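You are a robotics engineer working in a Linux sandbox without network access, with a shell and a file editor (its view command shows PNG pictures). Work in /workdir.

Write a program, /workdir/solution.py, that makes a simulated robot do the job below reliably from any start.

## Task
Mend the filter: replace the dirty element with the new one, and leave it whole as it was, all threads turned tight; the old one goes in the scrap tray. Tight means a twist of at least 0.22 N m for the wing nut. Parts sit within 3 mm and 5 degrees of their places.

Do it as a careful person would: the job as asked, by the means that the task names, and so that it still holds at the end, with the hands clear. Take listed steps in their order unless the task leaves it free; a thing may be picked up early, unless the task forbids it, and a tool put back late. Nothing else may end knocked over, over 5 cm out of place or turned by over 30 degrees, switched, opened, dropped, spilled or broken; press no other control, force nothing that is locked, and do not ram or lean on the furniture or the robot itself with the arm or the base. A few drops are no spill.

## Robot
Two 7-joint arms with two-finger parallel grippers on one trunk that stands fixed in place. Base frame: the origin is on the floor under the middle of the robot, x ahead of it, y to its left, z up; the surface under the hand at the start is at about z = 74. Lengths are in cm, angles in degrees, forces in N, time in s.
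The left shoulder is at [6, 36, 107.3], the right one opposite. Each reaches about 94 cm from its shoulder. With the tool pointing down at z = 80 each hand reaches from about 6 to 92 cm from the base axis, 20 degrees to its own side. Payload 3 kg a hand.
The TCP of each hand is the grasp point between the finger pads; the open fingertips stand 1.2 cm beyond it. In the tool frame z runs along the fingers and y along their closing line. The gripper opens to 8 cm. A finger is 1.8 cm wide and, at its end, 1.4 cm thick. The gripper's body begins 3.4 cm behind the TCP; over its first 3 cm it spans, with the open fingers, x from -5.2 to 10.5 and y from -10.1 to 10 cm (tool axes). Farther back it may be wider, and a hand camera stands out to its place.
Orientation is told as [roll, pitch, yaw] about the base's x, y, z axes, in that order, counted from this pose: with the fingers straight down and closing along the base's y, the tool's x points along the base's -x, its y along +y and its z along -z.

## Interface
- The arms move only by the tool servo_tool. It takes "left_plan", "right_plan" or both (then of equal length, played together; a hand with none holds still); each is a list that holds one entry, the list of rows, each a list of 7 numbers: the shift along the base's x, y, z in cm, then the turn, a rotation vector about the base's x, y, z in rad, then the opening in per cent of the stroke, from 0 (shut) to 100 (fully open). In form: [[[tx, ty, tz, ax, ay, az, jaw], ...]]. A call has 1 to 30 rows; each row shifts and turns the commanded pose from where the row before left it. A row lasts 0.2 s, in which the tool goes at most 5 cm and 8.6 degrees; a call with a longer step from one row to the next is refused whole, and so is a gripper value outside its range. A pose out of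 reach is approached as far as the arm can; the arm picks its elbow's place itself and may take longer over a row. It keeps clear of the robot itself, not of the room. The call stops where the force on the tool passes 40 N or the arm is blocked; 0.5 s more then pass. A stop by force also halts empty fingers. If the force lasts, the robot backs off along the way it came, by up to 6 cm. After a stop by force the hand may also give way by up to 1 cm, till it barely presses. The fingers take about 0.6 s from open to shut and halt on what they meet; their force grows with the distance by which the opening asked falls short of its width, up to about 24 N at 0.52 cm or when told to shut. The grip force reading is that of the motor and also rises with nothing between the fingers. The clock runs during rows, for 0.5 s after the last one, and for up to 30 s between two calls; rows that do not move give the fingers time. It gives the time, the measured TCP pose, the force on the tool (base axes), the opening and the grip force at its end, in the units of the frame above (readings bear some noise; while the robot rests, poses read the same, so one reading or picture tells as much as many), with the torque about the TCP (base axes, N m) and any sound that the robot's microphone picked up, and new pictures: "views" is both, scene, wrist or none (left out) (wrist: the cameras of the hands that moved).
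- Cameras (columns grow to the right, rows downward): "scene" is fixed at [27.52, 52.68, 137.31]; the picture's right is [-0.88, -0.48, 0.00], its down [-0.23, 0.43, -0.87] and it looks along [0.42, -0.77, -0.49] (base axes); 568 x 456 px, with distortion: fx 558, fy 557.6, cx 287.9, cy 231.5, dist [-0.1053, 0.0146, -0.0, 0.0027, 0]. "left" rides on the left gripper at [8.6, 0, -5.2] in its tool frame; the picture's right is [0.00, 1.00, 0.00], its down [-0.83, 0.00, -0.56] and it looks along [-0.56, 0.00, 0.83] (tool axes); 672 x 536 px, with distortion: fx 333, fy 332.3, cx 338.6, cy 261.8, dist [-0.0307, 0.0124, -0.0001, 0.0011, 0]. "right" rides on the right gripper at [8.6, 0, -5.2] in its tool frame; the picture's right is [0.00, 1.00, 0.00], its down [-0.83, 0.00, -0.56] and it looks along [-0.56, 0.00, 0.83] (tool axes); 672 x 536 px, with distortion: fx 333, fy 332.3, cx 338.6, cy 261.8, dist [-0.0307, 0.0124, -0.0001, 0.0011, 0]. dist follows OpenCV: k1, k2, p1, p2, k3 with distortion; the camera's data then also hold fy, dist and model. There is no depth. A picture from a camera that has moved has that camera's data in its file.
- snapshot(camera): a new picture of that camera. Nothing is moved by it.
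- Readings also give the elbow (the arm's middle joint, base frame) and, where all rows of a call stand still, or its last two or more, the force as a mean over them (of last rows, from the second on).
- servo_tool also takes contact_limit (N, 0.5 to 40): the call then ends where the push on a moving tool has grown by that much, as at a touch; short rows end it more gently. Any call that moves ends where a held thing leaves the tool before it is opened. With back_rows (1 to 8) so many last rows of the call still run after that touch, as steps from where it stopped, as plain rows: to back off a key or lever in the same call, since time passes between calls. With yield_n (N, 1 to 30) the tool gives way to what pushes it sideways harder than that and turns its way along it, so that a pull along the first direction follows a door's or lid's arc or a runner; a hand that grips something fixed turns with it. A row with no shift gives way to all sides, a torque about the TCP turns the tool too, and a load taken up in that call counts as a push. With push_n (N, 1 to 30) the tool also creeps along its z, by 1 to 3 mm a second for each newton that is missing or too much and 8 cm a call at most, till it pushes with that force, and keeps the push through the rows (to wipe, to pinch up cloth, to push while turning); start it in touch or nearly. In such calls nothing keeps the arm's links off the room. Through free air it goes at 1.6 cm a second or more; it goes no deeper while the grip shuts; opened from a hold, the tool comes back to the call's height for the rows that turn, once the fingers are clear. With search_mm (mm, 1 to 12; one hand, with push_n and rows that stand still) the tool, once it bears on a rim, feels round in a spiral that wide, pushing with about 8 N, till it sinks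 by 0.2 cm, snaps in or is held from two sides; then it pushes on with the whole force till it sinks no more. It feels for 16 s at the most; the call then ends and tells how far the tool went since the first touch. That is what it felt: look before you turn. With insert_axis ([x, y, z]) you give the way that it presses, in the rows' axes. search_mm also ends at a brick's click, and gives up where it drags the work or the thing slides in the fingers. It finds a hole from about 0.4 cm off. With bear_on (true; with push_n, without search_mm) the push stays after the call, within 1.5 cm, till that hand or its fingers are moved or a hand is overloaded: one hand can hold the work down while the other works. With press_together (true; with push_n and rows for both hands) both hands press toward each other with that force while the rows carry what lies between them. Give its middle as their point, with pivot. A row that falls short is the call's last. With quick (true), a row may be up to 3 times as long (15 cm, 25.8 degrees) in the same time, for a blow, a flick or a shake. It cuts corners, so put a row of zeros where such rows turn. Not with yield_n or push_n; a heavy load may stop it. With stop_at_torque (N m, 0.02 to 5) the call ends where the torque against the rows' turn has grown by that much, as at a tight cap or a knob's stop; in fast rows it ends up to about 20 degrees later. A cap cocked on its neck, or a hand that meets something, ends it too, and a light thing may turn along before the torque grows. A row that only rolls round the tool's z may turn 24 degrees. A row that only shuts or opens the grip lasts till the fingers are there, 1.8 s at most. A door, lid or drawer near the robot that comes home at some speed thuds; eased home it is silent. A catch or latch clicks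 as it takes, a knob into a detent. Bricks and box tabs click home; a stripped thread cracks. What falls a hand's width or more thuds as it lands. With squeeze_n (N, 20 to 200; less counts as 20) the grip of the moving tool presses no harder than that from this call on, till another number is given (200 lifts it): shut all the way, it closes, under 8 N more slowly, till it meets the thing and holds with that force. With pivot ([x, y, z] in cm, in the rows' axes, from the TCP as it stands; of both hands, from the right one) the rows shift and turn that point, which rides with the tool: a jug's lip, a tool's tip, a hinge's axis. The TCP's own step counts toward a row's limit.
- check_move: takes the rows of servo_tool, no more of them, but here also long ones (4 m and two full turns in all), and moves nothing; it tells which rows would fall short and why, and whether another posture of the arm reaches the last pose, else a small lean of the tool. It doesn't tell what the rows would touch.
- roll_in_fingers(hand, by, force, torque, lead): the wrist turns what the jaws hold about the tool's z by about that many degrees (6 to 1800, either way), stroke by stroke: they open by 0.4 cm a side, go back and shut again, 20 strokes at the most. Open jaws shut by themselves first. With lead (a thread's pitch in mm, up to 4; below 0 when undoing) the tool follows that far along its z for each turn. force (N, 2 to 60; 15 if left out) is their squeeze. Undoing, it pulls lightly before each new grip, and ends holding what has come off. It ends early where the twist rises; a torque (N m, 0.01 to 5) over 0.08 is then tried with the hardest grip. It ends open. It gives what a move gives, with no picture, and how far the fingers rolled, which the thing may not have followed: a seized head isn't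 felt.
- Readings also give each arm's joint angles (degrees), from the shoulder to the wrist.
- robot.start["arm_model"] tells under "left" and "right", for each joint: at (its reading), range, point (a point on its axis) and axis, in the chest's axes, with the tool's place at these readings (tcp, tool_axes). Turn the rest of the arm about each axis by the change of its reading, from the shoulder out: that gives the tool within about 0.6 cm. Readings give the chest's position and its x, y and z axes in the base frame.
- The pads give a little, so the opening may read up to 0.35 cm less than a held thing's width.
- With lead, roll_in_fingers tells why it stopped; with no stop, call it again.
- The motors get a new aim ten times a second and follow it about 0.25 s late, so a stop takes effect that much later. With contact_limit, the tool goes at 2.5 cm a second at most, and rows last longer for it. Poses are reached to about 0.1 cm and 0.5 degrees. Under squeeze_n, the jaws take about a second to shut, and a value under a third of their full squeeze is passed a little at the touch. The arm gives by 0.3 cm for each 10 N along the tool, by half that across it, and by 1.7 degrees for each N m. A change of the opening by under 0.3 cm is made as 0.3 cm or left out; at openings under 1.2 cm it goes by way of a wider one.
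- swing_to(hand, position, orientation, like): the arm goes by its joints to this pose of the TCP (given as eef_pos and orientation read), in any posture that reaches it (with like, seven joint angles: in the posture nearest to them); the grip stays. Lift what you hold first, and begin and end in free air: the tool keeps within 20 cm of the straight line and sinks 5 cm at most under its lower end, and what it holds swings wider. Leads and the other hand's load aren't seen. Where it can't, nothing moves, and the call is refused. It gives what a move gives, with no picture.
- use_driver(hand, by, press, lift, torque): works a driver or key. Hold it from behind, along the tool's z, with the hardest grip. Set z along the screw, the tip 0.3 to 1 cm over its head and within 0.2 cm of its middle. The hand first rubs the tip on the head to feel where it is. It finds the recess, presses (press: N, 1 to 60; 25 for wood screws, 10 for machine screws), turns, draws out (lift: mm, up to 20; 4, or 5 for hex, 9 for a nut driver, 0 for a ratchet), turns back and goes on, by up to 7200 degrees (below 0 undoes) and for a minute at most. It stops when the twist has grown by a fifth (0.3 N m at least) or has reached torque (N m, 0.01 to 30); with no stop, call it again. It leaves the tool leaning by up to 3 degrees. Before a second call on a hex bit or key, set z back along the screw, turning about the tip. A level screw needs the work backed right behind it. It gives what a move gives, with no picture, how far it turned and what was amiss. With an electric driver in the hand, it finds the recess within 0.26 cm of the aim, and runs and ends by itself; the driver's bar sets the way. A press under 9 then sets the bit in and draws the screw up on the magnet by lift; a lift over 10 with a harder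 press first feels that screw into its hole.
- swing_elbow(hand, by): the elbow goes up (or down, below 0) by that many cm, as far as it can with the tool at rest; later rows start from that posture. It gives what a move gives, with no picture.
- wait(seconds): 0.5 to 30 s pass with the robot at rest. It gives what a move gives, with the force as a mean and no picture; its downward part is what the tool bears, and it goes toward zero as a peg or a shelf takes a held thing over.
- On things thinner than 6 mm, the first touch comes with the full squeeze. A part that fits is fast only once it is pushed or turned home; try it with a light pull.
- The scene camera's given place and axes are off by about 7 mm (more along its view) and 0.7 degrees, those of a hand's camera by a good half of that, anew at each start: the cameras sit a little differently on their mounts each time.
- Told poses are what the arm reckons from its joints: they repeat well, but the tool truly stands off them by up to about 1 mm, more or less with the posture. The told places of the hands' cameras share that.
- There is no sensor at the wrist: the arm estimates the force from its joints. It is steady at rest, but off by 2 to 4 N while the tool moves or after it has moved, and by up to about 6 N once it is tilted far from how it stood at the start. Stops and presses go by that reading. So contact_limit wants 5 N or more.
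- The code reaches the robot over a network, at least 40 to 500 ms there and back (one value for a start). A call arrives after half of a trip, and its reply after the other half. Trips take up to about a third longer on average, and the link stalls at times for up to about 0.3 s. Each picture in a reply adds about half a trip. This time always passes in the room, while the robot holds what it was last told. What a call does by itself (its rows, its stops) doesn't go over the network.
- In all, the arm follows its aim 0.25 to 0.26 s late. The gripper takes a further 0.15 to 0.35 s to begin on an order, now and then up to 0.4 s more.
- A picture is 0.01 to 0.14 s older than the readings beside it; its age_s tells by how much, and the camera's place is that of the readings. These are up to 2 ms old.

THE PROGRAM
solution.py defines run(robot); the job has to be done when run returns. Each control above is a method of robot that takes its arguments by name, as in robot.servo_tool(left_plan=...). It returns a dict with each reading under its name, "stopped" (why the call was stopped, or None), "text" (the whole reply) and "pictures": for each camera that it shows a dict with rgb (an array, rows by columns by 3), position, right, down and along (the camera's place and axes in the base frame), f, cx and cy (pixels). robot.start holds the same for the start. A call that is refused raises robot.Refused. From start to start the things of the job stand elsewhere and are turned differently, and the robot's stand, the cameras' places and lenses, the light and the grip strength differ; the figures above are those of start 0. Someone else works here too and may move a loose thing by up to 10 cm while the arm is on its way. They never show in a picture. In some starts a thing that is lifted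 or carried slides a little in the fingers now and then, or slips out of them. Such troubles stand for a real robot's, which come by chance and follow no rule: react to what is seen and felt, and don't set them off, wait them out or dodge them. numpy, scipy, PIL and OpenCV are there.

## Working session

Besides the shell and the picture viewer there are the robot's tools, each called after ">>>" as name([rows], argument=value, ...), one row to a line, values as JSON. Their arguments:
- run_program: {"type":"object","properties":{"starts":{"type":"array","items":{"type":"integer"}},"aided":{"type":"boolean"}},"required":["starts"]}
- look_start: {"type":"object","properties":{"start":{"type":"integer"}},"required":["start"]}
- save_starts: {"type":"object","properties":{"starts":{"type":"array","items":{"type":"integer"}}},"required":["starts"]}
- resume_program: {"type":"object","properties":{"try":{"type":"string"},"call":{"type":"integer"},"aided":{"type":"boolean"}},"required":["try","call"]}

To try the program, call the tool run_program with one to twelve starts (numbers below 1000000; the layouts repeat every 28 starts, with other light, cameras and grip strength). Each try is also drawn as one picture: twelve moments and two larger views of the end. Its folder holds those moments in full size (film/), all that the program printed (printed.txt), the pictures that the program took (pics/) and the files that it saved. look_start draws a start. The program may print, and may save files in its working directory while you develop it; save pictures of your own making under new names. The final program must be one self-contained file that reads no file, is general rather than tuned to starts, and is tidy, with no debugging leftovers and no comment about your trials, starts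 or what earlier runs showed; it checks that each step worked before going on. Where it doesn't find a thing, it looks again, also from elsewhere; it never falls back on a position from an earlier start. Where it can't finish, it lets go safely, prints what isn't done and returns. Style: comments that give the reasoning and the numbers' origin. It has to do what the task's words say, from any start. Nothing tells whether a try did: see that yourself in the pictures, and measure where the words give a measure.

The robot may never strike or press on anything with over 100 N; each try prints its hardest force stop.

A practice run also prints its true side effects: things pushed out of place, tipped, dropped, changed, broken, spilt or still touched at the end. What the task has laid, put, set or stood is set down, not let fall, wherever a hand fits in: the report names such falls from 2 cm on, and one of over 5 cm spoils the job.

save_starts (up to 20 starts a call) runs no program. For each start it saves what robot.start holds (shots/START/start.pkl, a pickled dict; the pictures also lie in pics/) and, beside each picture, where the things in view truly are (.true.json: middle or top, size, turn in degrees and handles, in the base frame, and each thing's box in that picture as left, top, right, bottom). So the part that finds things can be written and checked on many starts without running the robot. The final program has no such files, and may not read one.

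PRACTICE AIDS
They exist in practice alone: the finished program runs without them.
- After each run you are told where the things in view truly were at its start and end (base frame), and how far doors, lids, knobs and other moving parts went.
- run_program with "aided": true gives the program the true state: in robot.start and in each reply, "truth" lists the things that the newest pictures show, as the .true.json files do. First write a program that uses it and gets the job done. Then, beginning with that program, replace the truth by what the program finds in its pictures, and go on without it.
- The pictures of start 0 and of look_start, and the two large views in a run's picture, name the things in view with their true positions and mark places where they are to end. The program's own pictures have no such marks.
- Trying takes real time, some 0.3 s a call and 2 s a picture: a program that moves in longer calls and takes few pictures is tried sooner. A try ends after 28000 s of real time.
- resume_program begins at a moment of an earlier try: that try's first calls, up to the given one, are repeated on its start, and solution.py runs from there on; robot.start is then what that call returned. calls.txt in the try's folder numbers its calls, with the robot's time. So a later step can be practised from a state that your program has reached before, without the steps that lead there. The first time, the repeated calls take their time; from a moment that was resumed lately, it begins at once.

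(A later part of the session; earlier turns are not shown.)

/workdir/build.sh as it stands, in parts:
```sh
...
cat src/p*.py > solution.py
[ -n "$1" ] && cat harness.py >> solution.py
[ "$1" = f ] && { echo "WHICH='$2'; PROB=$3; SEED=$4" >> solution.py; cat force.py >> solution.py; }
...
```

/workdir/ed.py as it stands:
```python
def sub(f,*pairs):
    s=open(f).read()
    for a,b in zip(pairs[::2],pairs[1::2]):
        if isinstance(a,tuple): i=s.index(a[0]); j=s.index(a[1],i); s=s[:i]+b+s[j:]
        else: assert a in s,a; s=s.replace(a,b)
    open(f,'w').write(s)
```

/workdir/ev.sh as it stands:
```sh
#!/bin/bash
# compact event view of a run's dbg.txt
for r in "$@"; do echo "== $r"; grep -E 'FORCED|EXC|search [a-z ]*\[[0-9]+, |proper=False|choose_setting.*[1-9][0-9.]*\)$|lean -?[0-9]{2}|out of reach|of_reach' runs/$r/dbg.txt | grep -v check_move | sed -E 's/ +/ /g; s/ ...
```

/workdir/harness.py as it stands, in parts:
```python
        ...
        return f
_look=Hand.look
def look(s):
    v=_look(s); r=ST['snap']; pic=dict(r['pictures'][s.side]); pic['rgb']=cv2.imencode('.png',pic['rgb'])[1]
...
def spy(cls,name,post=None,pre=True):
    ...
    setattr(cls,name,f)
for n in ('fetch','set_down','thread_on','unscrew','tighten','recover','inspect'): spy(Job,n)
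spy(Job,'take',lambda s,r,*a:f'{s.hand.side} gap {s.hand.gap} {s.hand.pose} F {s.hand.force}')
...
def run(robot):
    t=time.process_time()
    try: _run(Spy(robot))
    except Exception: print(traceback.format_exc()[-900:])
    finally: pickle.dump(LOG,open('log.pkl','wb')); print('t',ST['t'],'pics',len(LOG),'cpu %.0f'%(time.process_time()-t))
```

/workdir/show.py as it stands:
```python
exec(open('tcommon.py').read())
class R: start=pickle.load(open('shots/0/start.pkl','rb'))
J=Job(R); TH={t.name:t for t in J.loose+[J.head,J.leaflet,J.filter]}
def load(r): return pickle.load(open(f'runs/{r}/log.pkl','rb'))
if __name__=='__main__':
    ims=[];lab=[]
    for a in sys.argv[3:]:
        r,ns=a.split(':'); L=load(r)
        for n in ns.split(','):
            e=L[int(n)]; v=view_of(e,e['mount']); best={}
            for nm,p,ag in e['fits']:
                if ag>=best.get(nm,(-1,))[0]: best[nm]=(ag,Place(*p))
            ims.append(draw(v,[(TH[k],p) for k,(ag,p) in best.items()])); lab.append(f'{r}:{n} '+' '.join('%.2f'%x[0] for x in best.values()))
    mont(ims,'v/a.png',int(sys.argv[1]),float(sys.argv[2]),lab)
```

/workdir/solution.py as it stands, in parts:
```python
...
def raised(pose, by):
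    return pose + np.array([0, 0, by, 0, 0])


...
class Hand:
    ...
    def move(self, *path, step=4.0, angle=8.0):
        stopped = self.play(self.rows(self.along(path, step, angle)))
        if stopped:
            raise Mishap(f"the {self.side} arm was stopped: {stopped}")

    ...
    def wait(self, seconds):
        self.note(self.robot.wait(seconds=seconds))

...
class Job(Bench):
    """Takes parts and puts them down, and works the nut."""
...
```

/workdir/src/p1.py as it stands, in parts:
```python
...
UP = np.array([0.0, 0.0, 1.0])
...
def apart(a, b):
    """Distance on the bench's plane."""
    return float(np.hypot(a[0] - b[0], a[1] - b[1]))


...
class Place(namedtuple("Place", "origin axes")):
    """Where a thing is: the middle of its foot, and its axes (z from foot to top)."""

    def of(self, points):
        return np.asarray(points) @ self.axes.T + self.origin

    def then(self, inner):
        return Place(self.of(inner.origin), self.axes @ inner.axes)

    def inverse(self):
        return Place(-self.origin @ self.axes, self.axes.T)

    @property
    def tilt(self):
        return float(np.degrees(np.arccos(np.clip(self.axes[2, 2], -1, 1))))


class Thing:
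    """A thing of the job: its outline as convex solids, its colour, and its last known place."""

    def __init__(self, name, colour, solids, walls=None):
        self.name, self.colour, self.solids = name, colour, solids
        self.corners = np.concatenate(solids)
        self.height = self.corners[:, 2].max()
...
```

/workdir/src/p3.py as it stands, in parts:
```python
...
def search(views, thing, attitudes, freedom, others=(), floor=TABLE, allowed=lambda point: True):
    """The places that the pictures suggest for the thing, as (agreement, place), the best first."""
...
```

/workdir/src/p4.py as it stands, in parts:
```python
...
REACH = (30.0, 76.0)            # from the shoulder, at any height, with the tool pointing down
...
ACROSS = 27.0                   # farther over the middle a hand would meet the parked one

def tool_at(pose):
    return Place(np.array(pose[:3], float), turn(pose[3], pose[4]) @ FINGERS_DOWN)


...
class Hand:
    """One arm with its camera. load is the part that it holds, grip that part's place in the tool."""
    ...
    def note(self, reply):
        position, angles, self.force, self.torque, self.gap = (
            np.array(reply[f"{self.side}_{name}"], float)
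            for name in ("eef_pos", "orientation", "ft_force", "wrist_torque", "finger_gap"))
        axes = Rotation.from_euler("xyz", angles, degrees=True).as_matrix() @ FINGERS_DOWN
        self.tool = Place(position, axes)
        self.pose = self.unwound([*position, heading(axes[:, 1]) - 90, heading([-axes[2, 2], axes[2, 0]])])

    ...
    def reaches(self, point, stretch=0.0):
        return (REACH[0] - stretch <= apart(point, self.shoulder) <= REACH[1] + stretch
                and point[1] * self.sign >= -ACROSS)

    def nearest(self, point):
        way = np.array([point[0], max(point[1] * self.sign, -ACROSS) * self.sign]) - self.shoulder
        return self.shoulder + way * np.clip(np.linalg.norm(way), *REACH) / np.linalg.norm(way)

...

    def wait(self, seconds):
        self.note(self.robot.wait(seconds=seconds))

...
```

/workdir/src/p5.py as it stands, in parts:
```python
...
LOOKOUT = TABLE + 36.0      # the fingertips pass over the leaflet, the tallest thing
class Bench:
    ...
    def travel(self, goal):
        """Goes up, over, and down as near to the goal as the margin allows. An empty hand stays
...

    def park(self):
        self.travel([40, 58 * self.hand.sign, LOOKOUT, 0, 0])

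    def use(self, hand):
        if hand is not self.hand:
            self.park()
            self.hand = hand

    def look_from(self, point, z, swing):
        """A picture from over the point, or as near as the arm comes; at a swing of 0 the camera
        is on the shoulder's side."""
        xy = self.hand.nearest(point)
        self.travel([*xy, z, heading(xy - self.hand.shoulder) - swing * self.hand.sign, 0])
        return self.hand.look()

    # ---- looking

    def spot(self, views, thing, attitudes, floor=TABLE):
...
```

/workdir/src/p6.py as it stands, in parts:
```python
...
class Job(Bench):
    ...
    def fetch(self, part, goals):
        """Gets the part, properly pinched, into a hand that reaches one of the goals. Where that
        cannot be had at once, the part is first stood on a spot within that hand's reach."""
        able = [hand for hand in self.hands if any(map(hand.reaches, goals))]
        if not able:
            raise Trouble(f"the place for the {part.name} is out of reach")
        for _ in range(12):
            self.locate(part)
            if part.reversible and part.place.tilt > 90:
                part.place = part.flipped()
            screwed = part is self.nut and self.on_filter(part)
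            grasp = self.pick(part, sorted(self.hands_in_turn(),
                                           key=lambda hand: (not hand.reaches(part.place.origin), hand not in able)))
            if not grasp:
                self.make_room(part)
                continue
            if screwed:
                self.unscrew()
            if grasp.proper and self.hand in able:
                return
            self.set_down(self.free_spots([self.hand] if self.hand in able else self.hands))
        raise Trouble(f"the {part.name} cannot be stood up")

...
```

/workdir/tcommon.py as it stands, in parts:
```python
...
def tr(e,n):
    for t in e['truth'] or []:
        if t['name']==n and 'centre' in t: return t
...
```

>>> run_program(starts=[23,26,27,13,17,18,28,29,30,31], aided=true)

```text
start 23: the program ran to its end; ended at 1455 s after 944 calls; force stops 0; side effects: none; picture: runs/021_start23/film.png
truly, at the start (base frame, cm): new element middle [58.7, 26.4, 77.6], turned -63.0 degrees; filter bowl middle [62.0, 10.0, 83.3], turned -90.0 degrees; wing nut middle [62.0, 10.0, 89.4], turned -90.0 degrees; scrap tray top [57.0, -13.0, 74.4], turned -90.0 degrees; scrap tray middle [57.0, -13.0, 75.7], turned -90.0 degrees
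truly, at the end (base frame, cm): filter bowl middle [61.9, 10.0, 83.3], turned -80.0 degrees; dirty element middle [56.9, -14.2, 78.0], turned -1.0 degrees; scrap tray top [56.8, -14.1, 74.4], turned -93.0 degrees
Trying again: the wing nut slipped.
Trying again: the dirty element slipped.
Trying again: the left arm was stopped: out of reach.
Trying again: the bowl slipped.
Trying again: the wing nut slipped.
t 1454.4 pics 160 cpu 70

start 26: the program ran to its end; ended at 263 s after 142 calls; force stops 0; side effects: of bowl on the floor; picture: runs/021_start26/film.png
truly, at the start (base frame, cm): new element middle [54.6, 21.3, 77.6], turned -122.0 degrees; filter bowl middle [67.0, 5.0, 83.3], turned -90.0 degrees; wing nut middle [67.0, 5.0, 89.4], turned -90.0 degrees; scrap tray top [62.0, -18.0, 74.4], turned -90.0 degrees; scrap tray middle [62.0, -18.0, 75.7], turned -90.0 degrees
truly, at the end (base frame, cm): new element middle [54.6, 21.3, 77.6], turned -122.0 degrees; wing nut middle [77.0, -15.1, 75.2], turned -118.0 degrees; dirty element middle [67.0, 5.0, 82.0], turned -90.0 degrees; scrap tray top [61.9, -20.4, 74.4], turned -78.0 degrees
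Trying again: the bowl slipped.
Stopped, as the bowl is not in sight. Not done: take the bowl off; put the dirty element in the scrap tray; put the new element on; put the bowl on; screw the wing nut on tight; see that the dirty element is still in the tray.
t 262.6 pics 27 cpu 7

start 27: the program ran to its end; ended at 776 s after 499 calls; force stops 0; side effects: none; picture: runs/021_start27/film.png
truly, at the start (base frame, cm): new element middle [36.5, 28.3, 77.6], turned 51.0 degrees; filter bowl middle [57.0, 10.0, 83.3], turned -90.0 degrees; wing nut middle [57.0, 10.0, 89.4], turned -90.0 degrees; scrap tray top [52.0, -13.0, 74.4], turned -90.0 degrees; leaflet middle [75.8, 4.0, 87.3], turned -88.0 degrees; scrap tray middle [52.0, -13.0, 75.7], turned -90.0 degrees
truly, at the end (base frame, cm): filter bowl middle [57.0, 10.1, 83.3], turned 149.0 degrees; wing nut middle [57.0, 10.0, 89.4], turned 81.0 degrees; dirty element middle [52.1, -13.7, 78.0], turned 12.0 degrees; scrap tray top [51.9, -13.6, 74.4], turned -91.0 degrees
Trying again: the wing nut slipped.
Trying again: the wing nut is not where it was.
Trying again: the bowl slipped.
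Trying again: the dirty element slipped.
t 776.1 pics 95 cpu 33

start 13: the program ran to its end; ended at 1180 s after 592 calls; force stops 0; side effects: none; picture: runs/021_start13/film.png
truly, at the start (base frame, cm): new element middle [54.7, 2.2, 77.6], turned 140.0 degrees; filter bowl middle [67.0, 0.0, 83.3], turned -90.0 degrees; wing nut middle [67.0, 0.0, 89.4], turned -90.0 degrees; scrap tray top [62.0, -23.0, 74.4], turned -90.0 degrees; scrap tray middle [62.0, -23.0, 75.7], turned -90.0 degrees
truly, at the end (base frame, cm): filter bowl middle [67.0, 0.1, 83.3], turned -86.0 degrees; dirty element middle [61.8, -24.1, 78.0], turned -113.0 degrees; scrap tray top [61.8, -24.1, 74.4], turned -93.0 degrees
Trying again: the wing nut slipped.
Trying again: the dirty element slipped.
Trying again: the dirty element is not where it was.
Trying again: the dirty element slipped.
Trying again: the bowl slipped.
Trying again: the wing nut slipped.
t 1179.7 pics 124 cpu 34

start 17: the program ran to its end; ended at 1132 s after 1434 calls; force stops 0; side effects: none; picture: runs/021_start17/film.png
truly, at the start (base frame, cm): new element middle [58.6, 25.5, 77.6], turned -168.0 degrees; filter bowl middle [62.0, 0.0, 83.3], turned -90.0 degrees; wing nut middle [62.0, 0.0, 89.4], turned -90.0 degrees; scrap tray top [57.0, -23.0, 74.4], turned -90.0 degrees; scrap tray middle [57.0, -23.0, 75.7], turned -90.0 degrees
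truly, at the end (base frame, cm): new element middle [58.6, 25.5, 77.6], turned -168.0 degrees; filter bowl middle [68.1, 16.1, 78.9], turned -81.0 degrees; dirty element middle [93.9, -24.3, 76.9], turned -24.0 degrees; scrap tray top [56.9, -23.4, 74.4], turned -91.0 degrees
Trying again: the wing nut slipped.
Trying again: the wing nut slipped.
Trying again: the wing nut is not where it was.
Trying again: the bowl slipped.
Stopped, as there is no room to set the dirty element down. Not done: put the dirty element in the scrap tray; put the new element on; put the bowl on; screw the wing nut on tight; see that the dirty element is still in the tray.
t 1132.1 pics 57 cpu 30

start 18: the program ran to its end; ended at 750 s after 418 calls; force stops 0; side effects: none; picture: runs/021_start18/film.png
truly, at the start (base frame, cm): new element middle [41.1, 15.5, 77.6], turned 84.0 degrees; filter bowl middle [57.0, 5.0, 83.3], turned -90.0 degrees; wing nut middle [57.0, 5.0, 89.4], turned -90.0 degrees; scrap tray top [52.0, -18.0, 74.4], turned -90.0 degrees; scrap tray middle [52.0, -18.0, 75.7], turned -90.0 degrees
truly, at the end (base frame, cm): filter bowl middle [57.0, 5.1, 83.3], turned -88.0 degrees; dirty element middle [51.9, -17.9, 78.0], turned -108.0 degrees; scrap tray top [52.0, -18.0, 74.4], turned -90.0 degrees
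Trying again: the wing nut slipped.
Trying again: the wing nut is not where it was.
Trying again: the wing nut slipped.
t 750.2 pics 74 cpu 24

start 28: the program ran to its end; ended at 791 s after 455 calls; force stops 0; side effects: none; picture: runs/021_start28/film.png
truly, at the start (base frame, cm): new element middle [73.6, 8.5, 77.6], turned 89.0 degrees; filter bowl middle [72.0, -10.0, 83.3], turned -90.0 degrees; wing nut middle [72.0, -10.0, 89.4], turned -90.0 degrees; scrap tray top [67.0, -33.0, 74.4], turned -90.0 degrees; scrap tray middle [67.0, -33.0, 75.7], turned -90.0 degrees
truly, at the end (base frame, cm): new element middle [72.0, -10.0, 82.0], turned 57.0 degrees; filter bowl middle [72.0, -10.0, 83.3], turned 152.0 degrees; wing nut middle [72.0, -10.0, 89.4], turned -131.0 degrees; dirty element middle [67.0, -33.3, 78.0], turned 100.0 degrees; scrap tray top [67.0, -33.3, 74.4], turned -90.0 degrees
Trying again: the wing nut slipped.
Trying again: the wing nut is not where it was.
Trying again: the bowl slipped.
Trying again: the bowl slipped.
Trying again: the dirty element slipped.
t 790.9 pics 85 cpu 24

start 29: the program ran to its end; ended at 414 s after 215 calls; force stops 0; side effects: of new on the floor; picture: runs/021_start29/film.png
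truly, at the start (base frame, cm): new element middle [60.7, 30.3, 77.6], turned 59.0 degrees; filter bowl middle [72.0, 10.0, 83.3], turned -90.0 degrees; wing nut middle [72.0, 10.0, 89.4], turned -90.0 degrees; scrap tray top [67.0, -13.0, 74.4], turned -90.0 degrees; scrap tray middle [67.0, -13.0, 75.7], turned -90.0 degrees
truly, at the end (base frame, cm): filter bowl middle [72.1, 26.1, 78.9], turned -73.0 degrees; wing nut middle [69.9, 36.1, 75.2], turned -117.0 degrees; dirty element middle [67.4, -13.0, 78.0], turned -103.0 degrees; scrap tray top [67.0, -13.0, 74.4], turned -90.0 degrees
Trying again: the new element is not where it was.
Trying again: the new element slipped.
Stopped, as the new element is not in sight. Not done: put the new element on; put the bowl on; screw the wing nut on tight; see that the dirty element is still in the tray.
t 414.1 pics 47 cpu 13

start 30: the program ran to its end; ended at 749 s after 483 calls; force stops 0; side effects: none; picture: runs/021_start30/film.png
truly, at the start (base frame, cm): new element middle [52.7, 13.4, 77.6], turned -57.0 degrees; filter bowl middle [57.0, -5.0, 83.3], turned -90.0 degrees; wing nut middle [57.0, -5.0, 89.4], turned -90.0 degrees; scrap tray top [52.0, -28.0, 74.4], turned -90.0 degrees; leaflet middle [75.9, 0.0, 87.3], turned -94.0 degrees; scrap tray middle [52.0, -28.0, 75.7], turned -90.0 degrees
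truly, at the end (base frame, cm): filter bowl middle [57.0, -4.9, 83.3], turned 54.0 degrees; wing nut middle [57.0, -5.0, 89.4], turned -101.0 degrees; dirty element middle [52.0, -28.1, 78.0], turned -21.0 degrees; scrap tray top [51.9, -28.1, 74.4], turned -91.0 degrees
Trying again: the dirty element slipped.
Trying again: the dirty element slipped.
Trying again: the bowl slipped.
t 748.5 pics 90 cpu 31

start 31: the program ran to its end; ended at 829 s after 482 calls; force stops 0; side effects: none; picture: runs/021_start31/film.png
truly, at the start (base frame, cm): new element middle [72.3, 16.1, 77.6], turned -96.0 degrees; filter bowl middle [67.0, -5.0, 83.3], turned -90.0 degrees; wing nut middle [67.0, -5.0, 89.4], turned -90.0 degrees; scrap tray top [62.0, -28.0, 74.4], turned -90.0 degrees; scrap tray middle [62.0, -28.0, 75.7], turned -90.0 degrees
truly, at the end (base frame, cm): filter bowl middle [67.0, -4.9, 83.3], turned -90.0 degrees; wing nut middle [67.0, -5.0, 89.4], turned 75.0 degrees; dirty element middle [61.8, -28.5, 78.0], turned -46.0 degrees; scrap tray top [62.0, -28.6, 74.4], turned -91.0 degrees
Trying again: the wing nut slipped.
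Trying again: the dirty element slipped.
Trying again: the right arm was stopped: out of reach.
Trying again: the dirty element slipped.
Trying again: the wing nut slipped.
t 829.3 pics 85 cpu 30
```

```bash
cd /workdir && sed -i "s/s\/^ ?\[0-9.\]+ \/\/'/s\/^ ?[0-9.]+ \/\/; s\/ ERR \\\\[[^]]*\\\\]\/\/; s\/, proper=False.\/\/; s\/([0-9]\\\\.[0-9])[0-9]+\/\\\\1\/g'/" ev.sh && ./ev.sh 021_start17 021_start26 021_start29 021_start23;  ./ev.sh 021_start31 | grep -B3 reach; for s in 27 18 28 13; do ./ev.sh 021_start$s | grep -B3 -A1 gone; done
```

```text
== 021_start17
#88 FORCED DROP nut [62. 1.7 92.3] 1.7
#89 EXC set_down the nut slipped pic 11 ag 0.8 [ 61.9 6.2 89.5 144.9 0.2 ] 0.0
#103 search nut [13, 14, 15] [0.8] [76.7 12.8 75.1 ] tilt 93.3 hz -52 T 90 yaw 39.0
#109 take nut ([77.5, 11.7, 75.3 , -6.5 , 0. ]), width=4.8
#117 >choose_setting (array([50. , 16.0, 74. ]), -84.4, 180)
#136 search nut [21, 22, 23] [0.7] [50.3 16.6 74.9] tilt 89.9 hz -167 T 90 yaw -77.0
#137 take nut ([ 48.5, 16.2, 75.5, 12.9 , -25. ]), width=4.8
#145 >choose_setting (array([50. , 16.0, 74. ]), -114.4, 15.0)
#147 EXC set_down the nut slipped pic 24 ag 0.5 [ 49.2 15.7 78.9 -67.4 -0.1 ] 3.6
#160 search nut [26, 27, 28] [0.8] [48.5 15.6 74.9 ] tilt 88.0 hz 121 T 90 yaw -148.0
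#166 take nut ([ 47.6, 17.1, 75.5, 301.3, -25. ]), width=4.8
#173 >choose_setting (array([50. , 16.0, 74. ]), -114.4, 15.0)
#183 take nut ([ 49.9, 15.3, 75.8 , 283.5, 0. ]), width=4.8
#186 EXC confirm the nut gone pic 34 ag 0.0 [ 49.9 15.4 76.4 -76.2 0.1 ] 7.9
#200 search nut [36, 37, 38] [0.8] [43.1 21.8 74.0] tilt 0.5 hz 67 T 0 yaw 168.0
#204 !! servo_tool left hand out of reach, approached as far as the arm can: row 9 (row 9: joint 1 at its end (1 is at the shoulder); short by 2.5 cm and 2.0 de
#215 FORCED DROP bowl [ 61.9 3.9 100.5] 3.9
#216 EXC set_down the bowl slipped pic 41 ag 0.5 [ 61.9 6.9 96.5 -68.4 -0.1 ] 0.0
#227 search bowl [43, 44, 45] [0.8] [62.0 -0.4 81.5] tilt 18.9 hz 107 T 20 yaw -83.0
#233 !! servo_tool left hand out of reach, approached as far as the arm can: row 9 (row 9: joint 1 at its end (1 is at the shoulder); short by 2.6 cm and 2.0 de
#234 take bowl ([ 61.1, 2.5, 90.5, 286.7, -5. ]), width=2.9
#244 >check_grip pic 49 ag 0.9 lean -14.8 grip [-2.2 -0.1 9.6] gap 2.9 T 1 yaw -73.0
#1415 EXC choose_setting there is no room to set the dirty down pic 56 ag 0.4 [ 61.9 -0.0 86.1 -70.3 0.1 ] 5.6
#1419 !! servo_tool left hand out of reach, approached as far as the arm can: row 3 (row 3: joint 1 at its end (1 is at the shoulder); short by 0.6 cm and 0.0 d
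#1419 EXC set_down the left arm was stopped: out of reach pic 56 ag 0.4 [ 62.0 -4.6 97.9 -73.7 -0.1 ] 5.6
== 021_start26
#109 FORCED DROP bowl [61.0 -2.5 88.5] 9.6
#110 EXC set_down the bowl slipped pic 15 ag 0.6 [56.6 0.8 87.1 85.4 0.2] 0.0
== 021_start29
#141 EXC confirm the new gone pic 22 ag 0.0 [ 60.5 30.0 83.4 -48.9 0.4 ] 8.0
#155 search new [24, 25, 26] [0.9] [55.5 26.5 74.0] tilt 0.1 hz 1 T 0 yaw 59.0
#174 FORCED DROP new [69.2 12.8 98.6 ] 3.9
#175 EXC thread_on the new slipped pic 32 ag 0.6 [ 71.8 10.1 98.6 -66.5 0.2 ] 0.0
#210 search new [44, 45, 46] [] 
== 021_start23
#87 FORCED DROP nut [61.8 16.0 88.9] 6.1
#88 EXC set_down the nut slipped pic 11 ag 0.7 [61.8 21.5 87.3 -2. 0.1 ] 0.0
#101 search nut [13, 14, 15] [0.6] [61.7 16.2 77.0] tilt 0.5 hz -44 T 0 yaw 15.0
#133 take new ([ 58.6, 26.3, 79.4 , 90.6, -10. ]), width=5.6
#152 take nut ([61.7, 16.2, 78.8, 74.3, 50. ]), width=4.8
#223 FORCED DROP dirty [61.8 3.4 89.6] 6.5
#224 EXC set_down the dirty slipped pic 33 ag 0.4 [ 61.9 -0.7 86.8 -82.3 0.2 ] 0.0
#237 search dirty [35, 36, 37] [0.5] [52.1 1.3 76.9 ] tilt 89.9 hz -72 T 90 yaw 18.0
#247 take dirty ([ 53.7, -3.8, 77.3, -72.4, 35. ]), width=5.6
#262 >choose_setting (array([49.8, 23.9, 74. ]), -135.3, 90)
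#282 search dirty [45, 46, 47] [0.7] [50.1 25.6 77.0] tilt 90.4 hz -138 T 90 yaw -47.0
#283 take dirty ([ 46.1, 21.9, 77.1, 42.3, -20. ]), width=5.6
#320 >choose_setting (array([47.8, 25.9, 74. ]), 46.5, 90)
#339 search dirty [51, 52, 53] [0.7] [50.1 29.0 77.0] tilt 90.7 hz -133 T 90 yaw -43.0
#340 take dirty ([ 46.4, 25.1, 76.9, 47.0, -30. ]), width=5.6
#343 !! servo_tool left hand out of reach, approached as far as the arm can: row 1 (row 1: joint 3, 7 at its end (1 is at the shoulder); short by 3.1 cm and 1.0
#343 EXC take the left arm was stopped: out of reach pic 53 ag 0.7 [ 46.5 25.2 90.3 46.8 -29.6 ] 7.9
#358 take dirty ([ 46.4, 25.0, 76.9, 47.2, -30. ]), width=5.6
#372 >choose_setting (array([47.8, 25.9, 74. ]), 46.5, 90)
#391 search dirty [62, 63, 64] [0.7] [50.6 28.7 76.9] tilt 90.0 hz -134 T 90 yaw -44.0
#392 take dirty ([ 46.8, 24.8, 76.9, 45.9, -30. ]), width=5.6
#408 >choose_setting (array([47.8, 25.9, 74. ]), 46.5, 90)
#427 search dirty [68, 69, 70] [0.8] [45.5 23.6 76.8] tilt 90.0 hz 45 T 90 yaw -44.0
#428 take dirty ([ 46.8, 24.9, 76.8, 45.4, -30. ]), width=5.6
#442 >choose_setting (array([49.8, 25.9, 74. ]), 47.1, 90)
#461 search dirty [74, 75, 76] [0.7] [52.9 28.4 76.9] tilt 90.6 hz -132 T 90 yaw -41.0
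#462 take dirty ([ 49.4, 24.4, 76.8, 48.4, -30. ]), width=5.6
#478 >choose_setting (array([47.8, 25.9, 74. ]), 46.5, 90)
#497 search dirty [80, 81, 82] [0.7] [50.5 28.7 76.9] tilt 90.7 hz -132 T 90 yaw -42.0
#498 take dirty ([ 46.9, 24.7, 76.8, 47.9, -30. ]), width=5.6
#514 >choose_setting (array([47.8, 25.9, 74. ]), 46.5, 90)
#534 search dirty [86, 87, 88] [0.7] [50.7 28.6 76.9] tilt 90.6 hz -132 T 90 yaw -42.0
#535 take dirty ([ 47.1, 24.6, 76.9, 47.8, -30. ]), width=5.6
#551 >choose_setting (array([47.8, 25.9, 74. ]), 46.5, 90)
#570 search dirty [92, 93, 94] [0.7] [45.5 23.6 76.8] tilt 89.6 hz 46 T 90 yaw -43.0
#571 take dirty ([ 46.7, 25. , 76.9 , 46.4, -30. ]), width=5.6
#587 >choose_setting (array([47.8, 25.9, 74. ]), 46.5, 90)
#606 search dirty [98, 99, 100] [0.7] [45.5 23.6 76.9 ] tilt 89.9 hz 46 T 90 yaw -43.0
#607 take dirty ([ 46.7, 24.9, 76.9, 46.3, -30. ]), width=5.6
#623 >choose_setting (array([47.8, 25.9, 74. ]), 46.5, 90)
#642 search dirty [104, 105, 106] [0.7] [50.5 28.8 76.9] tilt 90.3 hz -134 T 90 yaw -44.0
#643 take dirty ([ 46.7, 24.9, 76.8, 45.9, -30. ]), width=5.6
#659 >choose_setting (array([47.8, 25.9, 74. ]), 46.5, 90)
#678 search dirty [110, 111, 112] [0.7] [46.2 22.9 76.9] tilt 89.9 hz 46 T 90 yaw -43.0
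#679 take dirty ([ 47.4, 24.2, 76.9, 46.4, -30. ]), width=5.6
#695 >choose_setting (array([47.8, 25.9, 74. ]), 46.5, 90)
#715 search dirty [116, 117, 118] [0.7] [45.7 23.5 76.9 ] tilt 90.3 hz 45 T 90 yaw -45.0
#716 take dirty ([ 46.9, 24.7, 76.8, 44.7, -30. ]), width=5.6
#786 EXC thread_on the bowl slipped pic 131 ag 0.8 [ 61.9 20.8 88.7 -64.2 -0.3 ] 0.0
#797 search bowl [133, 134, 135] [0.8] [59.5 26.9 74.1] tilt 0.5 hz 138 T 0 yaw -72.0
#833 EXC thread_on the nut slipped pic 144 ag 0.8 [ 61.9 39.5 76.8 -42.2 0.2 ] 0.0
#847 search nut [146, 147, 148] [0.8] [62.0 39.9 74.0] tilt 0.5 hz -85 T 0 yaw -41.0
#144 >choose_setting (array([50.9, -4.9, 74. ]), 94.5, 15.0)
#207 FORCED DROP dirty [ 67. -12.1 88.1] 7.2
#208 EXC set_down the dirty slipped pic 36 ag 0.6 [ 66.8 -17.4 86.5 62.5 -0.3 ] 0.0
#217 !! servo_tool right hand out of reach, approached as far as the arm can: row 14 (row 14: joint 2, 4 at its end (1 is at the shoulder); short by 4.0 cm and 
#217 EXC inspect the right arm was stopped: out of reach pic 38 ag 0.0 [ 16.0 -19.8 102.3 118.5 0. ] 7.9
#231 search dirty [40, 41, 42] [0.7] [ 40.6 -21.3 76.8] tilt 90.3 hz 94 T 90 yaw 4.0
#235 !! servo_tool right hand out of reach, approached as far as the arm can: row 5 (row 5: joint 1 at its end (1 is at the shoulder); short by 3.6 cm and 1.0 d
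#236 !! servo_tool right hand out of reach, approached as far as the arm can: row 1 (row 1: joint 1 at its end (1 is at the shoulder); short by 3.0 cm and 0.0 d
#239 take dirty ([ 40.5 , -19.5, 76.8, 93.7, -30. ]), width=5.6
#249 EXC set_down the dirty slipped pic 45 ag 0.7 [ 75.5 -25.5 81.4 -56.1 0.2 ] 4.6
#262 search dirty [47, 48, 49] [0.7] [ 71.5 -21.5 76.8] tilt 89.7 hz -45 T 90 yaw -135.0
#266 !! servo_tool right hand out of reach, approached as far as the arm can: row 4 (row 4: joint 1 at its end (1 is at the shoulder); short by 0.4 cm and 0.0 d
#267 !! servo_tool right hand out of reach, approached as far as the arm can: row 1 (row 1: joint 1 at its end (1 is at the shoulder); short by 3.0 cm and 0.0 d
#102 search nut [13, 14, 15] [0.7] [57.0 25.3 75.0] tilt 89.5 hz -138 T 90 yaw -48.0
#108 take nut ([55.7, 24.1, 75.3, 41.9, -5. ]), width=4.8
#115 >choose_setting (array([56.9, 37.9, 74. ]), 2.1, 30)
#124 EXC confirm the nut gone pic 20 ag 0.0 [56.8 37.8 81.0 1.8 54.5 ] 8.0
#138 search nut [22, 23, 24] [0.7] [58.4 37.6 74.1 ] tilt 0.3 hz -166 T 0 yaw -80.0
#154 FORCED DROP bowl [56.9 18.1 96.3] 8.2
#155 EXC set_down the bowl slipped pic 28 ag 0.6 [ 56.9 19.3 90.9 -64.5 0. ] 0.0
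#168 search bowl [31, 32, 33] [0.7] [39.5 50.1 77.7] tilt 89.6 hz -84 T 90 yaw -174.0
#170 EXC confirm the nut gone pic 34 ag 0.0 [58.4 37.5 99.9 1.9 0.2 ] 7.9
#180 search nut [36, 37, 38] [0.7] [65.0 39.4 75.6] tilt 124.5 hz 25 T 124 yaw -65.0
#138 search nut [21, 22, 23] [0.8] [56.7 34.0 74.9] tilt 89.3 hz -78 T 90 yaw -168.0
#139 take nut ([ 57.0, 32.3, 75.5, 101.5, -25. ]), width=4.8
#148 >choose_setting (array([56.9, 33.0, 74. ]), -48.3, 15.0)
#161 EXC confirm the nut gone pic 27 ag 0.0 [57.1 32.9 76.5 31.9 0.2] 8.0
#176 search nut [29, 30, 31] [0.8] [51.9 29.1 74.0] tilt 0.5 hz -41 T 0 yaw 33.0
#88 EXC set_down the nut slipped pic 11 ag 0.7 [ 63.3 -10.1 87.2 118.7 0.2 ] 0.0
#102 search nut [13, 14, 15] [0.7] [64.5 -9.5 73.9] tilt 1.3 hz -72 T 0 yaw 114.0
#108 take nut ([ 64.5, -9.5, 76.3, 24.1, -30. ]), width=4.8
#128 EXC confirm the nut gone pic 21 ag 0.0 [ 56.0 -10.1 76.4 158.2 -0.2 ] 7.9
#143 search nut [23, 24, 25] [0.7] [ 59.6 -18.6 73.9 ] tilt 0.7 hz 7 T 0 yaw 165.0
#145 FORCED DROP dirty [66.9 -5.8 90.0] 5.9
#146 EXC set_down the dirty slipped pic 24 ag 0.7 [67.0 -9.4 87.3 64.7 0.1 ] 0.0
#160 search dirty [26, 27, 28] [0.7] [ 76.1 -17.5 76.8] tilt 90.0 hz 72 T 90 yaw -18.0
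#163 EXC confirm the nut gone pic 29 ag 0.0 [ 79. -14.9 100.0 15.9 0.2 ] 7.9
#173 search nut [31, 32, 33] [0.7] [ 80.4 -15.2 74.0] tilt 0.6 hz 123 T 0 yaw -103.0
#181 take dirty ([ 76.7, -15.8, 76.8 , 71.6, -30. ]), width=5.6
#197 EXC confirm the dirty gone pic 39 ag 0.2 [ 52.9 -8.0 85.3 -59.1 60. ] 8.0
#212 search dirty [41, 42, 43] [0.8] [53.5 -7.8 74.0] tilt 0.2 hz -117 T 0 yaw -88.0
#215 EXC confirm the nut gone pic 44 ag 0.0 [ 79.1 -15.5 99.9 15.4 0. ] 8.0
#231 search nut [49, 50, 51] [0.8] [48.4 -4.3 75.0] tilt 91.9 hz 62 T 90 yaw 152.0
#236 EXC confirm the new gone pic 53 ag 0.0 [ 54.7 2.2 100.0 38. -0.3 ] 8.0
#246 search new [55, 56, 57] [0.8] [49.8 7.8 81.2] tilt 180.0 hz 125 T 0 yaw 139.0
```

```bash
cd /workdir && cat src/p*.py > solution.py && cat >> solution.py <<'E'

def run(robot):
    job=Job(robot); h=job.hands[1]; K='left_joint angles'
    print([k for k in robot.start if 'joint' in k]); K=[k for k in robot.start if 'left_joint' in k][0]
    def p(t,r): print(t,np.round(r[K]),r['left_elbow'],r['left_eef_pos'],r['t'],r['stopped'])
    p('start',robot.start)
    h.move(raised(h.pose,110-h.pose[2])); p('up',robot.wait(seconds=.5))
    p('elbow',robot.swing_elbow(hand='left',by=10))
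    h.move([40,58,110,0,0]); p('park',robot.wait(seconds=.5))
    r=robot.swing_to(hand='left',position=[40,58,110],orientation=[0,0,0],like=[12.5, 9.8, 4.5, 96.3, -0.8, 73.9, 17.2]); p('swing',r); print(r['text'][-300:])
E
python3 - <<'E'
import pickle
s=pickle.load(open('/workdir/shots/0/start.pkl','rb')); print(s.keys()); 
for j in s['arm_model']['left']['joints'] if 'joints' in s['arm_model']['left'] else s['arm_model']['left'].items(): print(j)
E
```

```text
dict_keys(['stopped', 'text', 't', 'left_eef_pos', 'left_orientation', 'left_ft_force', 'left_wrist_torque', 'left_finger_gap', 'left_grip_force', 'left_joint angles', 'left_elbow', 'right_eef_pos', 'right_orientation', 'right_ft_force', 'right_wrist_torque', 'right_finger_gap', 'right_grip_force', 'right_joint angles', 'right_elbow', 'chest position', 'chest axes', 'pictures', 'arm_model'])
('at', [12.54, 9.81, 4.46, 96.31, -0.78, 73.9, 17.23])
('range', [[-164.0, 164.0], [-99.0, 99.0], [-164.0, 164.0], [6.0, 174.0], [-164.0, 164.0], [-33.0, 179.0], [-209.0, 119.0]])
('point', [[6.0, 36.0, 0.0], [6.0, 36.0, 0.0], [11.26, 34.83, 31.14], [19.03, 32.44, 29.74], [56.5, 20.99, 27.02], [56.5, 20.99, 27.02], [64.91, 18.39, 16.32]])
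('axis', [[0.0, 0.0, -1.0], [0.2172, 0.9761, 0.0], [-0.1664, 0.037, -0.9854], [0.2914, 0.9565, -0.0133], [-0.9181, 0.2835, 0.2771], [0.295, 0.9555, -0.0001], [-0.0002, 0.0002, 1.0]])
('slides', [False, False, False, False, False, False, False])
('tcp', [64.91, 18.39, 6.32])
('tool_axes', [[-1.0, -0.0012, -0.0002], [-0.0012, 1.0, -0.0002], [0.0002, -0.0002, -1.0]])
```

>>> resume_program(try="021_start17", call=203, aided=true)

```text
start 17: the program ran to its end; ended at 446 s after 6 calls; force stops 0; side effects: none; picture: runs/022_start17/film.png
truly, at the start (base frame, cm): new element middle [58.6, 25.5, 77.6], turned -168.0 degrees; filter bowl middle [62.0, 0.0, 83.3], turned -90.0 degrees; wing nut middle [62.0, 0.0, 89.4], turned -90.0 degrees; scrap tray top [57.0, -23.0, 74.4], turned -90.0 degrees; scrap tray middle [57.0, -23.0, 75.7], turned -90.0 degrees
truly, at the end (base frame, cm): new element middle [58.6, 25.5, 77.6], turned -168.0 degrees; filter bowl middle [62.0, 0.0, 83.3], turned -90.0 degrees; scrap tray top [57.0, -23.0, 74.4], turned -90.0 degrees
['left_joint angles', 'right_joint angles']
start [ 119.  -10. -106.  126.  -12.   52.    8.] [16.7, 38.9, 137.99] [58.62, 25.61, 99.96] 430.6 None
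up [ 116.   10. -108.  118.   11.   66.   -9.] [11.71, 29.68, 138.78] [58.72, 25.68, 110.03] 434.8 None
elbow [ 116.   10. -108.  118.   11.   66.   -9.] [11.71, 29.68, 138.78] [58.72, 25.68, 110.03] 436.0 None
park [ 107.   33. -144.  141.   20.   68.  -50.] [7.2, 23.39, 137.39] [39.97, 57.9, 109.97] 441.2 None
swing [-14. -28. -17. 141.  -8.  66. -26.] [-1.9, 36.41, 138.99] [40.04, 57.95, 109.96] 446.1 None
-1.1]
right_wrist_torque: [-0.01, 0.11, 0.09]
right_finger_gap: 7.95
right_grip_force: 0.0
right_joint angles: [-16.9, -27.2, -14.3, 141.0, -7.3, 65.8, -26.6]
right_elbow: [-1.6, -35.8, 139.09]
chest position: [-0.0, 0.01, 107.3]
chest axes: [[1.0, 0.0, 0.0], [0.0, 1.0, -0.0001], [0.0, 0.0001, 1.0]]
```

```bash
cd /workdir && python3 - <<'E'
from ed import sub
sub('src/p4.py',
'''        position, angles, self.force, self.torque, self.gap = (
            np.array(reply[f"{self.side}_{name}"], float)
            for name in ("eef_pos", "orientation", "ft_force", "wrist_torque", "finger_gap"))
''','''        position, angles, self.torque, self.gap, self.joints = (
            np.array(reply[f"{self.side}_{name}"], float)
            for name in ("eef_pos", "orientation", "wrist_torque", "finger_gap", "joint angles"))
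''',
'''        return (REACH[0] - stretch <= apart(point, self.shoulder) <= REACH[1] + stretch
                and point[1] * self.sign >= -ACROSS)
''','''        return (REACH[0] - stretch / 2 <= apart(point, self.shoulder) <= REACH[1] + stretch
                and point[1] * self.sign >= -ACROSS and point[0] >= AHEAD)
''',
'''

def tool_at(pose):''','''AHEAD = 24.0                    # nearer than this there is only the robot's trunk


def tool_at(pose):''',
'''    def wait(self, seconds):''','''    @property
    def wound_up(self):
        """With the upper arm upright, joints 1 and 3 share an axis and creep against each other
        toward their stops at 164 degrees. One long move can add 100."""
        return abs(self.joints[2]) > 60

    def unwind(self, position):
        self.note(self.robot.swing_to(hand=self.side, position=position, orientation=[0, 0, 0],
                                      like=list(self.robot.start[f"{self.side}_joint angles"])))

    def wait(self, seconds):''')
sub('src/p5.py',
('    def park(self):','    def look_from'),'''    def park(self):
        """Takes the hand up and out to its side, where the arm also has room to unwind."""
        hand, rest = self.hand, [40, 58 * self.hand.sign, LOOKOUT]
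        try:
            self.travel([*rest, 0, 0])
        except Mishap:
            if not hand.wound_up or hand.pose[2] < LOOKOUT - 5:
                raise
        if hand.wound_up:
            hand.unwind(rest)

    def use(self, hand):
        if hand is not self.hand or hand.wound_up:
            self.park()
            self.hand = hand

''',
'''        xy = self.hand.nearest(point)
''','''        self.use(self.hand)
        xy = self.hand.nearest(point)
''')
sub('src/p6.py','for _ in range(12):','for attempt in range(12):',
'''            if grasp.proper and self.hand in able:
''','''            if self.hand in able and (grasp.proper or (part is self.dirty and attempt > 2)):    # scrap may lie
''')
sub('harness.py','''_look=Hand.look
''','''_note=Hand.note
def note(s,r): _note(s,r); s.force=np.array(r[s.side+'_ft_force']); ST['j3']=max(ST.get('j3',0),abs(s.joints[2]))
Hand.note=note
_look=Hand.look
''',"'recover','inspect'): spy(Job,n)","'recover','inspect','drag','make_room'): spy(Job,n)\nspy(Hand,'unwind',lambda s,r,*a:f'UNWOUND {s.joints}',False)",
"'cpu %.0f'%","'j3',ST['j3'],'cpu %.0f'%")
E
sed -i 's/FORCED|EXC/FORCED|UNWOUND|drag|make_room|EXC/' ev.sh; ./build.sh f "wing nut,bowl,dirty element,new element" 0.5 1
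```

```text
(no output)
```

>>> run_program(starts=[23,17,32,33,34,35,36,37,38,39], aided=true)

```text
start 23: the program ran to its end; ended at 969 s after 538 calls; force stops 0; side effects: none; picture: runs/023_start23/film.png
truly, at the start (base frame, cm): new element middle [58.7, 26.4, 77.6], turned -63.0 degrees; filter bowl middle [62.0, 10.0, 83.3], turned -90.0 degrees; wing nut middle [62.0, 10.0, 89.4], turned -90.0 degrees; scrap tray top [57.0, -13.0, 74.4], turned -90.0 degrees; scrap tray middle [57.0, -13.0, 75.7], turned -90.0 degrees
truly, at the end (base frame, cm): 
Trying again: the wing nut slipped.
Trying again: the bowl slipped.
Trying again: the dirty element slipped.
Trying again: the dirty element slipped.
Trying again: the dirty element is not where it was.
t 968.4 pics 99 j3 126.4 cpu 46

start 17: the program ran to its end; ended at 790 s after 392 calls; force stops 0; side effects: none; picture: runs/023_start17/film.png
truly, at the start (base frame, cm): new element middle [58.6, 25.5, 77.6], turned -168.0 degrees; filter bowl middle [62.0, 0.0, 83.3], turned -90.0 degrees; wing nut middle [62.0, 0.0, 89.4], turned -90.0 degrees; scrap tray top [57.0, -23.0, 74.4], turned -90.0 degrees; scrap tray middle [57.0, -23.0, 75.7], turned -90.0 degrees
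truly, at the end (base frame, cm): filter bowl middle [62.0, 0.0, 83.3], turned -108.0 degrees; wing nut middle [62.0, 0.0, 89.4], turned -96.0 degrees; dirty element middle [57.0, -22.8, 78.0], turned -90.0 degrees; scrap tray top [57.0, -23.0, 74.4], turned -90.0 degrees
Trying again: the wing nut slipped.
Trying again: the bowl slipped.
Trying again: the wing nut slipped.
t 790.2 pics 70 j3 66.1 cpu 22

start 32: the program ran to its end; ended at 1038 s after 616 calls; force stops 0; side effects: none; picture: runs/023_start32/film.png
truly, at the start (base frame, cm): new element middle [70.8, 9.1, 77.6], turned -48.0 degrees; filter bowl middle [67.0, -10.0, 83.3], turned -90.0 degrees; wing nut middle [67.0, -10.0, 89.4], turned -90.0 degrees; scrap tray top [62.0, -33.0, 74.4], turned -90.0 degrees; scrap tray middle [62.0, -33.0, 75.7], turned -90.0 degrees
truly, at the end (base frame, cm): new element middle [67.0, -10.0, 82.0], turned -59.0 degrees; filter bowl middle [67.0, -9.9, 83.3], turned 67.0 degrees; wing nut middle [67.0, -10.0, 89.4], turned -132.0 degrees; dirty element middle [62.0, -33.6, 78.0], turned -125.0 degrees; scrap tray top [61.9, -33.6, 74.4], turned -92.0 degrees
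Trying again: the dirty element slipped.
Trying again: the bowl slipped.
Trying again: the bowl is not where it was.
Trying again: the wing nut slipped.
t 1038.1 pics 114 j3 133.7 cpu 41

start 33: the program ran to its end; ended at 690 s after 345 calls; force stops 0; side effects: none; picture: runs/023_start33/film.png
truly, at the start (base frame, cm): new element middle [41.0, 16.1, 77.6], turned -155.0 degrees; filter bowl middle [57.0, 10.0, 83.3], turned -90.0 degrees; wing nut middle [57.0, 10.0, 89.4], turned -90.0 degrees; scrap tray top [52.0, -13.0, 74.4], turned -90.0 degrees; scrap tray middle [52.0, -13.0, 75.7], turned -90.0 degrees; leaflet middle [77.5, 15.6, 87.3], turned -81.0 degrees
truly, at the end (base frame, cm): dirty element middle [51.9, -14.4, 78.0], turned -14.0 degrees; scrap tray top [51.8, -14.4, 74.4], turned -93.0 degrees
Trying again: the dirty element slipped.
Trying again: the wing nut slipped.
t 689.8 pics 60 j3 50.3 cpu 20

start 34: the program ran to its end; ended at 599 s after 365 calls; force stops 0; side effects: none; picture: runs/023_start34/film.png
truly, at the start (base frame, cm): new element middle [55.9, 10.8, 77.6], turned -108.0 degrees; filter bowl middle [57.0, -5.0, 83.3], turned -90.0 degrees; wing nut middle [57.0, -5.0, 89.4], turned -90.0 degrees; scrap tray top [52.0, -28.0, 74.4], turned -90.0 degrees; scrap tray middle [52.0, -28.0, 75.7], turned -90.0 degrees; leaflet middle [78.3, 3.3, 87.3], turned -75.0 degrees
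truly, at the end (base frame, cm): new element middle [57.0, -4.9, 82.0], turned 97.0 degrees; filter bowl middle [56.9, -5.0, 83.3], turned -88.0 degrees; wing nut middle [57.0, -5.0, 89.4], turned -123.0 degrees; dirty element middle [52.1, -28.0, 78.0], turned -137.0 degrees; scrap tray top [52.0, -28.0, 74.4], turned -90.0 degrees
Trying again: the wing nut slipped.
Trying again: the dirty element slipped.
Trying again: the new element slipped.
t 598.6 pics 67 j3 58.1 cpu 21

start 35: the program ran to its end; ended at 923 s after 546 calls; force stops 0; side effects: none; picture: runs/023_start35/film.png
truly, at the start (base frame, cm): new element middle [47.3, 29.4, 77.6], turned -178.0 degrees; filter bowl middle [62.0, 5.0, 83.3], turned -90.0 degrees; wing nut middle [62.0, 5.0, 89.4], turned -90.0 degrees; scrap tray top [57.0, -18.0, 74.4], turned -90.0 degrees; leaflet middle [82.7, -7.4, 87.3], turned -81.0 degrees; scrap tray middle [57.0, -18.0, 75.7], turned -90.0 degrees
truly, at the end (base frame, cm): filter bowl middle [62.0, 5.1, 83.3], turned -62.0 degrees; wing nut middle [62.0, 5.0, 89.4], turned 89.0 degrees; dirty element middle [56.9, -18.7, 78.0], turned 15.0 degrees; scrap tray top [56.9, -18.8, 74.4], turned -92.0 degrees
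Trying again: the bowl slipped.
Trying again: the dirty element slipped.
Trying again: the bowl slipped.
t 923.0 pics 104 j3 126.4 cpu 39

start 36: the program ran to its end; ended at 669 s after 435 calls; force stops 0; side effects: none; picture: runs/023_start36/film.png
truly, at the start (base frame, cm): new element middle [68.6, 28.4, 77.6], turned 78.0 degrees; filter bowl middle [72.0, 10.0, 83.3], turned -90.0 degrees; wing nut middle [72.0, 10.0, 89.4], turned -90.0 degrees; scrap tray top [67.0, -13.0, 74.4], turned -90.0 degrees; scrap tray middle [67.0, -13.0, 75.7], turned -90.0 degrees
truly, at the end (base frame, cm): filter bowl middle [72.0, 10.0, 83.3], turned -135.0 degrees; wing nut middle [72.0, 10.0, 89.4], turned 97.0 degrees; dirty element middle [67.1, -13.0, 78.0], turned -113.0 degrees; scrap tray top [67.0, -13.0, 74.4], turned -90.0 degrees
Trying again: the wing nut slipped.
Trying again: the bowl slipped.
t 668.6 pics 76 j3 57.1 cpu 27

start 37: the program ran to its end; ended at 285 s after 151 calls; force stops 0; side effects: none; picture: runs/023_start37/film.png
truly, at the start (base frame, cm): new element middle [59.6, 21.7, 77.6], turned 69.0 degrees; filter bowl middle [52.0, 5.0, 83.3], turned -90.0 degrees; wing nut middle [52.0, 5.0, 89.4], turned -90.0 degrees; scrap tray top [47.0, -18.0, 74.4], turned -90.0 degrees; scrap tray middle [47.0, -18.0, 75.7], turned -90.0 degrees
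truly, at the end (base frame, cm): new element middle [59.6, 21.7, 77.6], turned 69.0 degrees; filter bowl middle [26.2, 36.2, 77.8], turned 16.0 degrees; wing nut middle [53.5, 29.8, 75.2], turned 43.0 degrees; dirty element middle [52.0, 5.0, 82.0], turned -90.0 degrees; scrap tray top [47.0, -18.0, 74.4], turned -90.0 degrees
Trying again: the wing nut slipped.
Trying again: the bowl slipped.
Stopped, as the bowl is not in sight. Not done: take the bowl off; put the dirty element in the scrap tray; put the new element on; put the bowl on; screw the wing nut on tight; see that the dirty element is still in the tray.
t 284.8 pics 31 j3 75.3 cpu 11

start 38: the program ran to its end; ended at 1051 s after 552 calls; force stops 0; side effects: none; picture: runs/023_start38/film.png
truly, at the start (base frame, cm): new element middle [67.6, 23.4, 77.6], turned 99.0 degrees; filter bowl middle [57.0, 5.0, 83.3], turned -90.0 degrees; wing nut middle [57.0, 5.0, 89.4], turned -90.0 degrees; scrap tray top [52.0, -18.0, 74.4], turned -90.0 degrees; scrap tray middle [52.0, -18.0, 75.7], turned -90.0 degrees
truly, at the end (base frame, cm): filter bowl middle [57.0, 5.0, 83.3], turned -3.0 degrees; wing nut middle [57.0, 5.0, 89.4], turned 89.0 degrees; dirty element middle [52.2, -18.9, 77.2], turned -116.0 degrees; scrap tray top [51.9, -18.3, 74.4], turned -91.0 degrees
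Trying again: the dirty element slipped.
Trying again: the bowl slipped.
Trying again: the wing nut slipped.
Trying again: the wing nut is not where it was.
t 1050.5 pics 102 j3 144.6 cpu 40

start 39: the program ran to its end; ended at 933 s after 572 calls; force stops 0; side effects: none; picture: runs/023_start39/film.png
truly, at the start (base frame, cm): new element middle [53.9, 17.4, 77.6], turned -107.0 degrees; filter bowl middle [57.0, 0.0, 83.3], turned -90.0 degrees; wing nut middle [57.0, 0.0, 89.4], turned -90.0 degrees; scrap tray top [52.0, -23.0, 74.4], turned -90.0 degrees; scrap tray middle [52.0, -23.0, 75.7], turned -90.0 degrees; leaflet middle [76.3, -1.0, 87.3], turned -87.0 degrees
truly, at the end (base frame, cm): dirty element middle [51.8, -23.7, 78.0], turned -144.0 degrees; scrap tray top [51.9, -23.7, 74.4], turned -91.0 degrees
Trying again: the wing nut slipped.
Trying again: the wing nut is not where it was.
Trying again: the bowl slipped.
Trying again: the bowl is not where it was.
Trying again: the dirty element slipped.
t 932.8 pics 111 j3 101.9 cpu 46
```

```bash
cd /workdir && cat > t_stale.py <<'E'
from show import *
import re
TN={'bowl':'filter bowl'}
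for r in sorted(glob.glob('runs/0[1-9][0-9]_start*/log.pkl')):
    m=re.search(r'(\d+)_start(\d+)',r)
    if int(m[1])<int(sys.argv[1]): continue
    L=load(m[0]); st={}
    for n,e in enumerate(L):
        for k,q in e['known'].items():
            if k in ('leaflet','filter head'): continue
            t=tr(e,TN.get(k,k))
            if t:
                d=apart(Place(*q).of(UP*TH[k].height/2),t['centre'])
                if d>3: st.setdefault(k,[]).append((n,round(d)))
    if st: print(m[0],{k:(v[0],v[-1][0]) for k,v in st.items()})
E
python3 t_stale.py 13
```

```text
015_start11 {'new element': ((22, 6), 22)}
015_start6 {'bowl': ((26, 3), 26)}
015_start9 {'wing nut': ((33, 18), 33)}
016_start18 {'new element': ((22, 6), 22)}
019_start24 {'wing nut': ((16, 5), 20)}
020_start27 {'scrap tray': ((27, 4), 37)}
021_start13 {'wing nut': ((38, 32), 44), 'new element': ((49, 7), 53)}
021_start17 {'wing nut': ((34, 9), 34)}
021_start18 {'wing nut': ((27, 6), 27)}
021_start27 {'wing nut': ((29, 8), 34)}
021_start28 {'wing nut': ((21, 8), 21)}
021_start29 {'new element': ((22, 6), 22)}
023_start23 {'dirty element': ((60, 9), 60)}
023_start32 {'bowl': ((73, 6), 73)}
023_start35 {'wing nut': ((73, 10), 77)}
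023_start36 {'new element': ((27, 15), 32)}
023_start38 {'wing nut': ((86, 6), 86)}
023_start39 {'wing nut': ((22, 5), 22), 'new element': ((35, 4), 40)}
```

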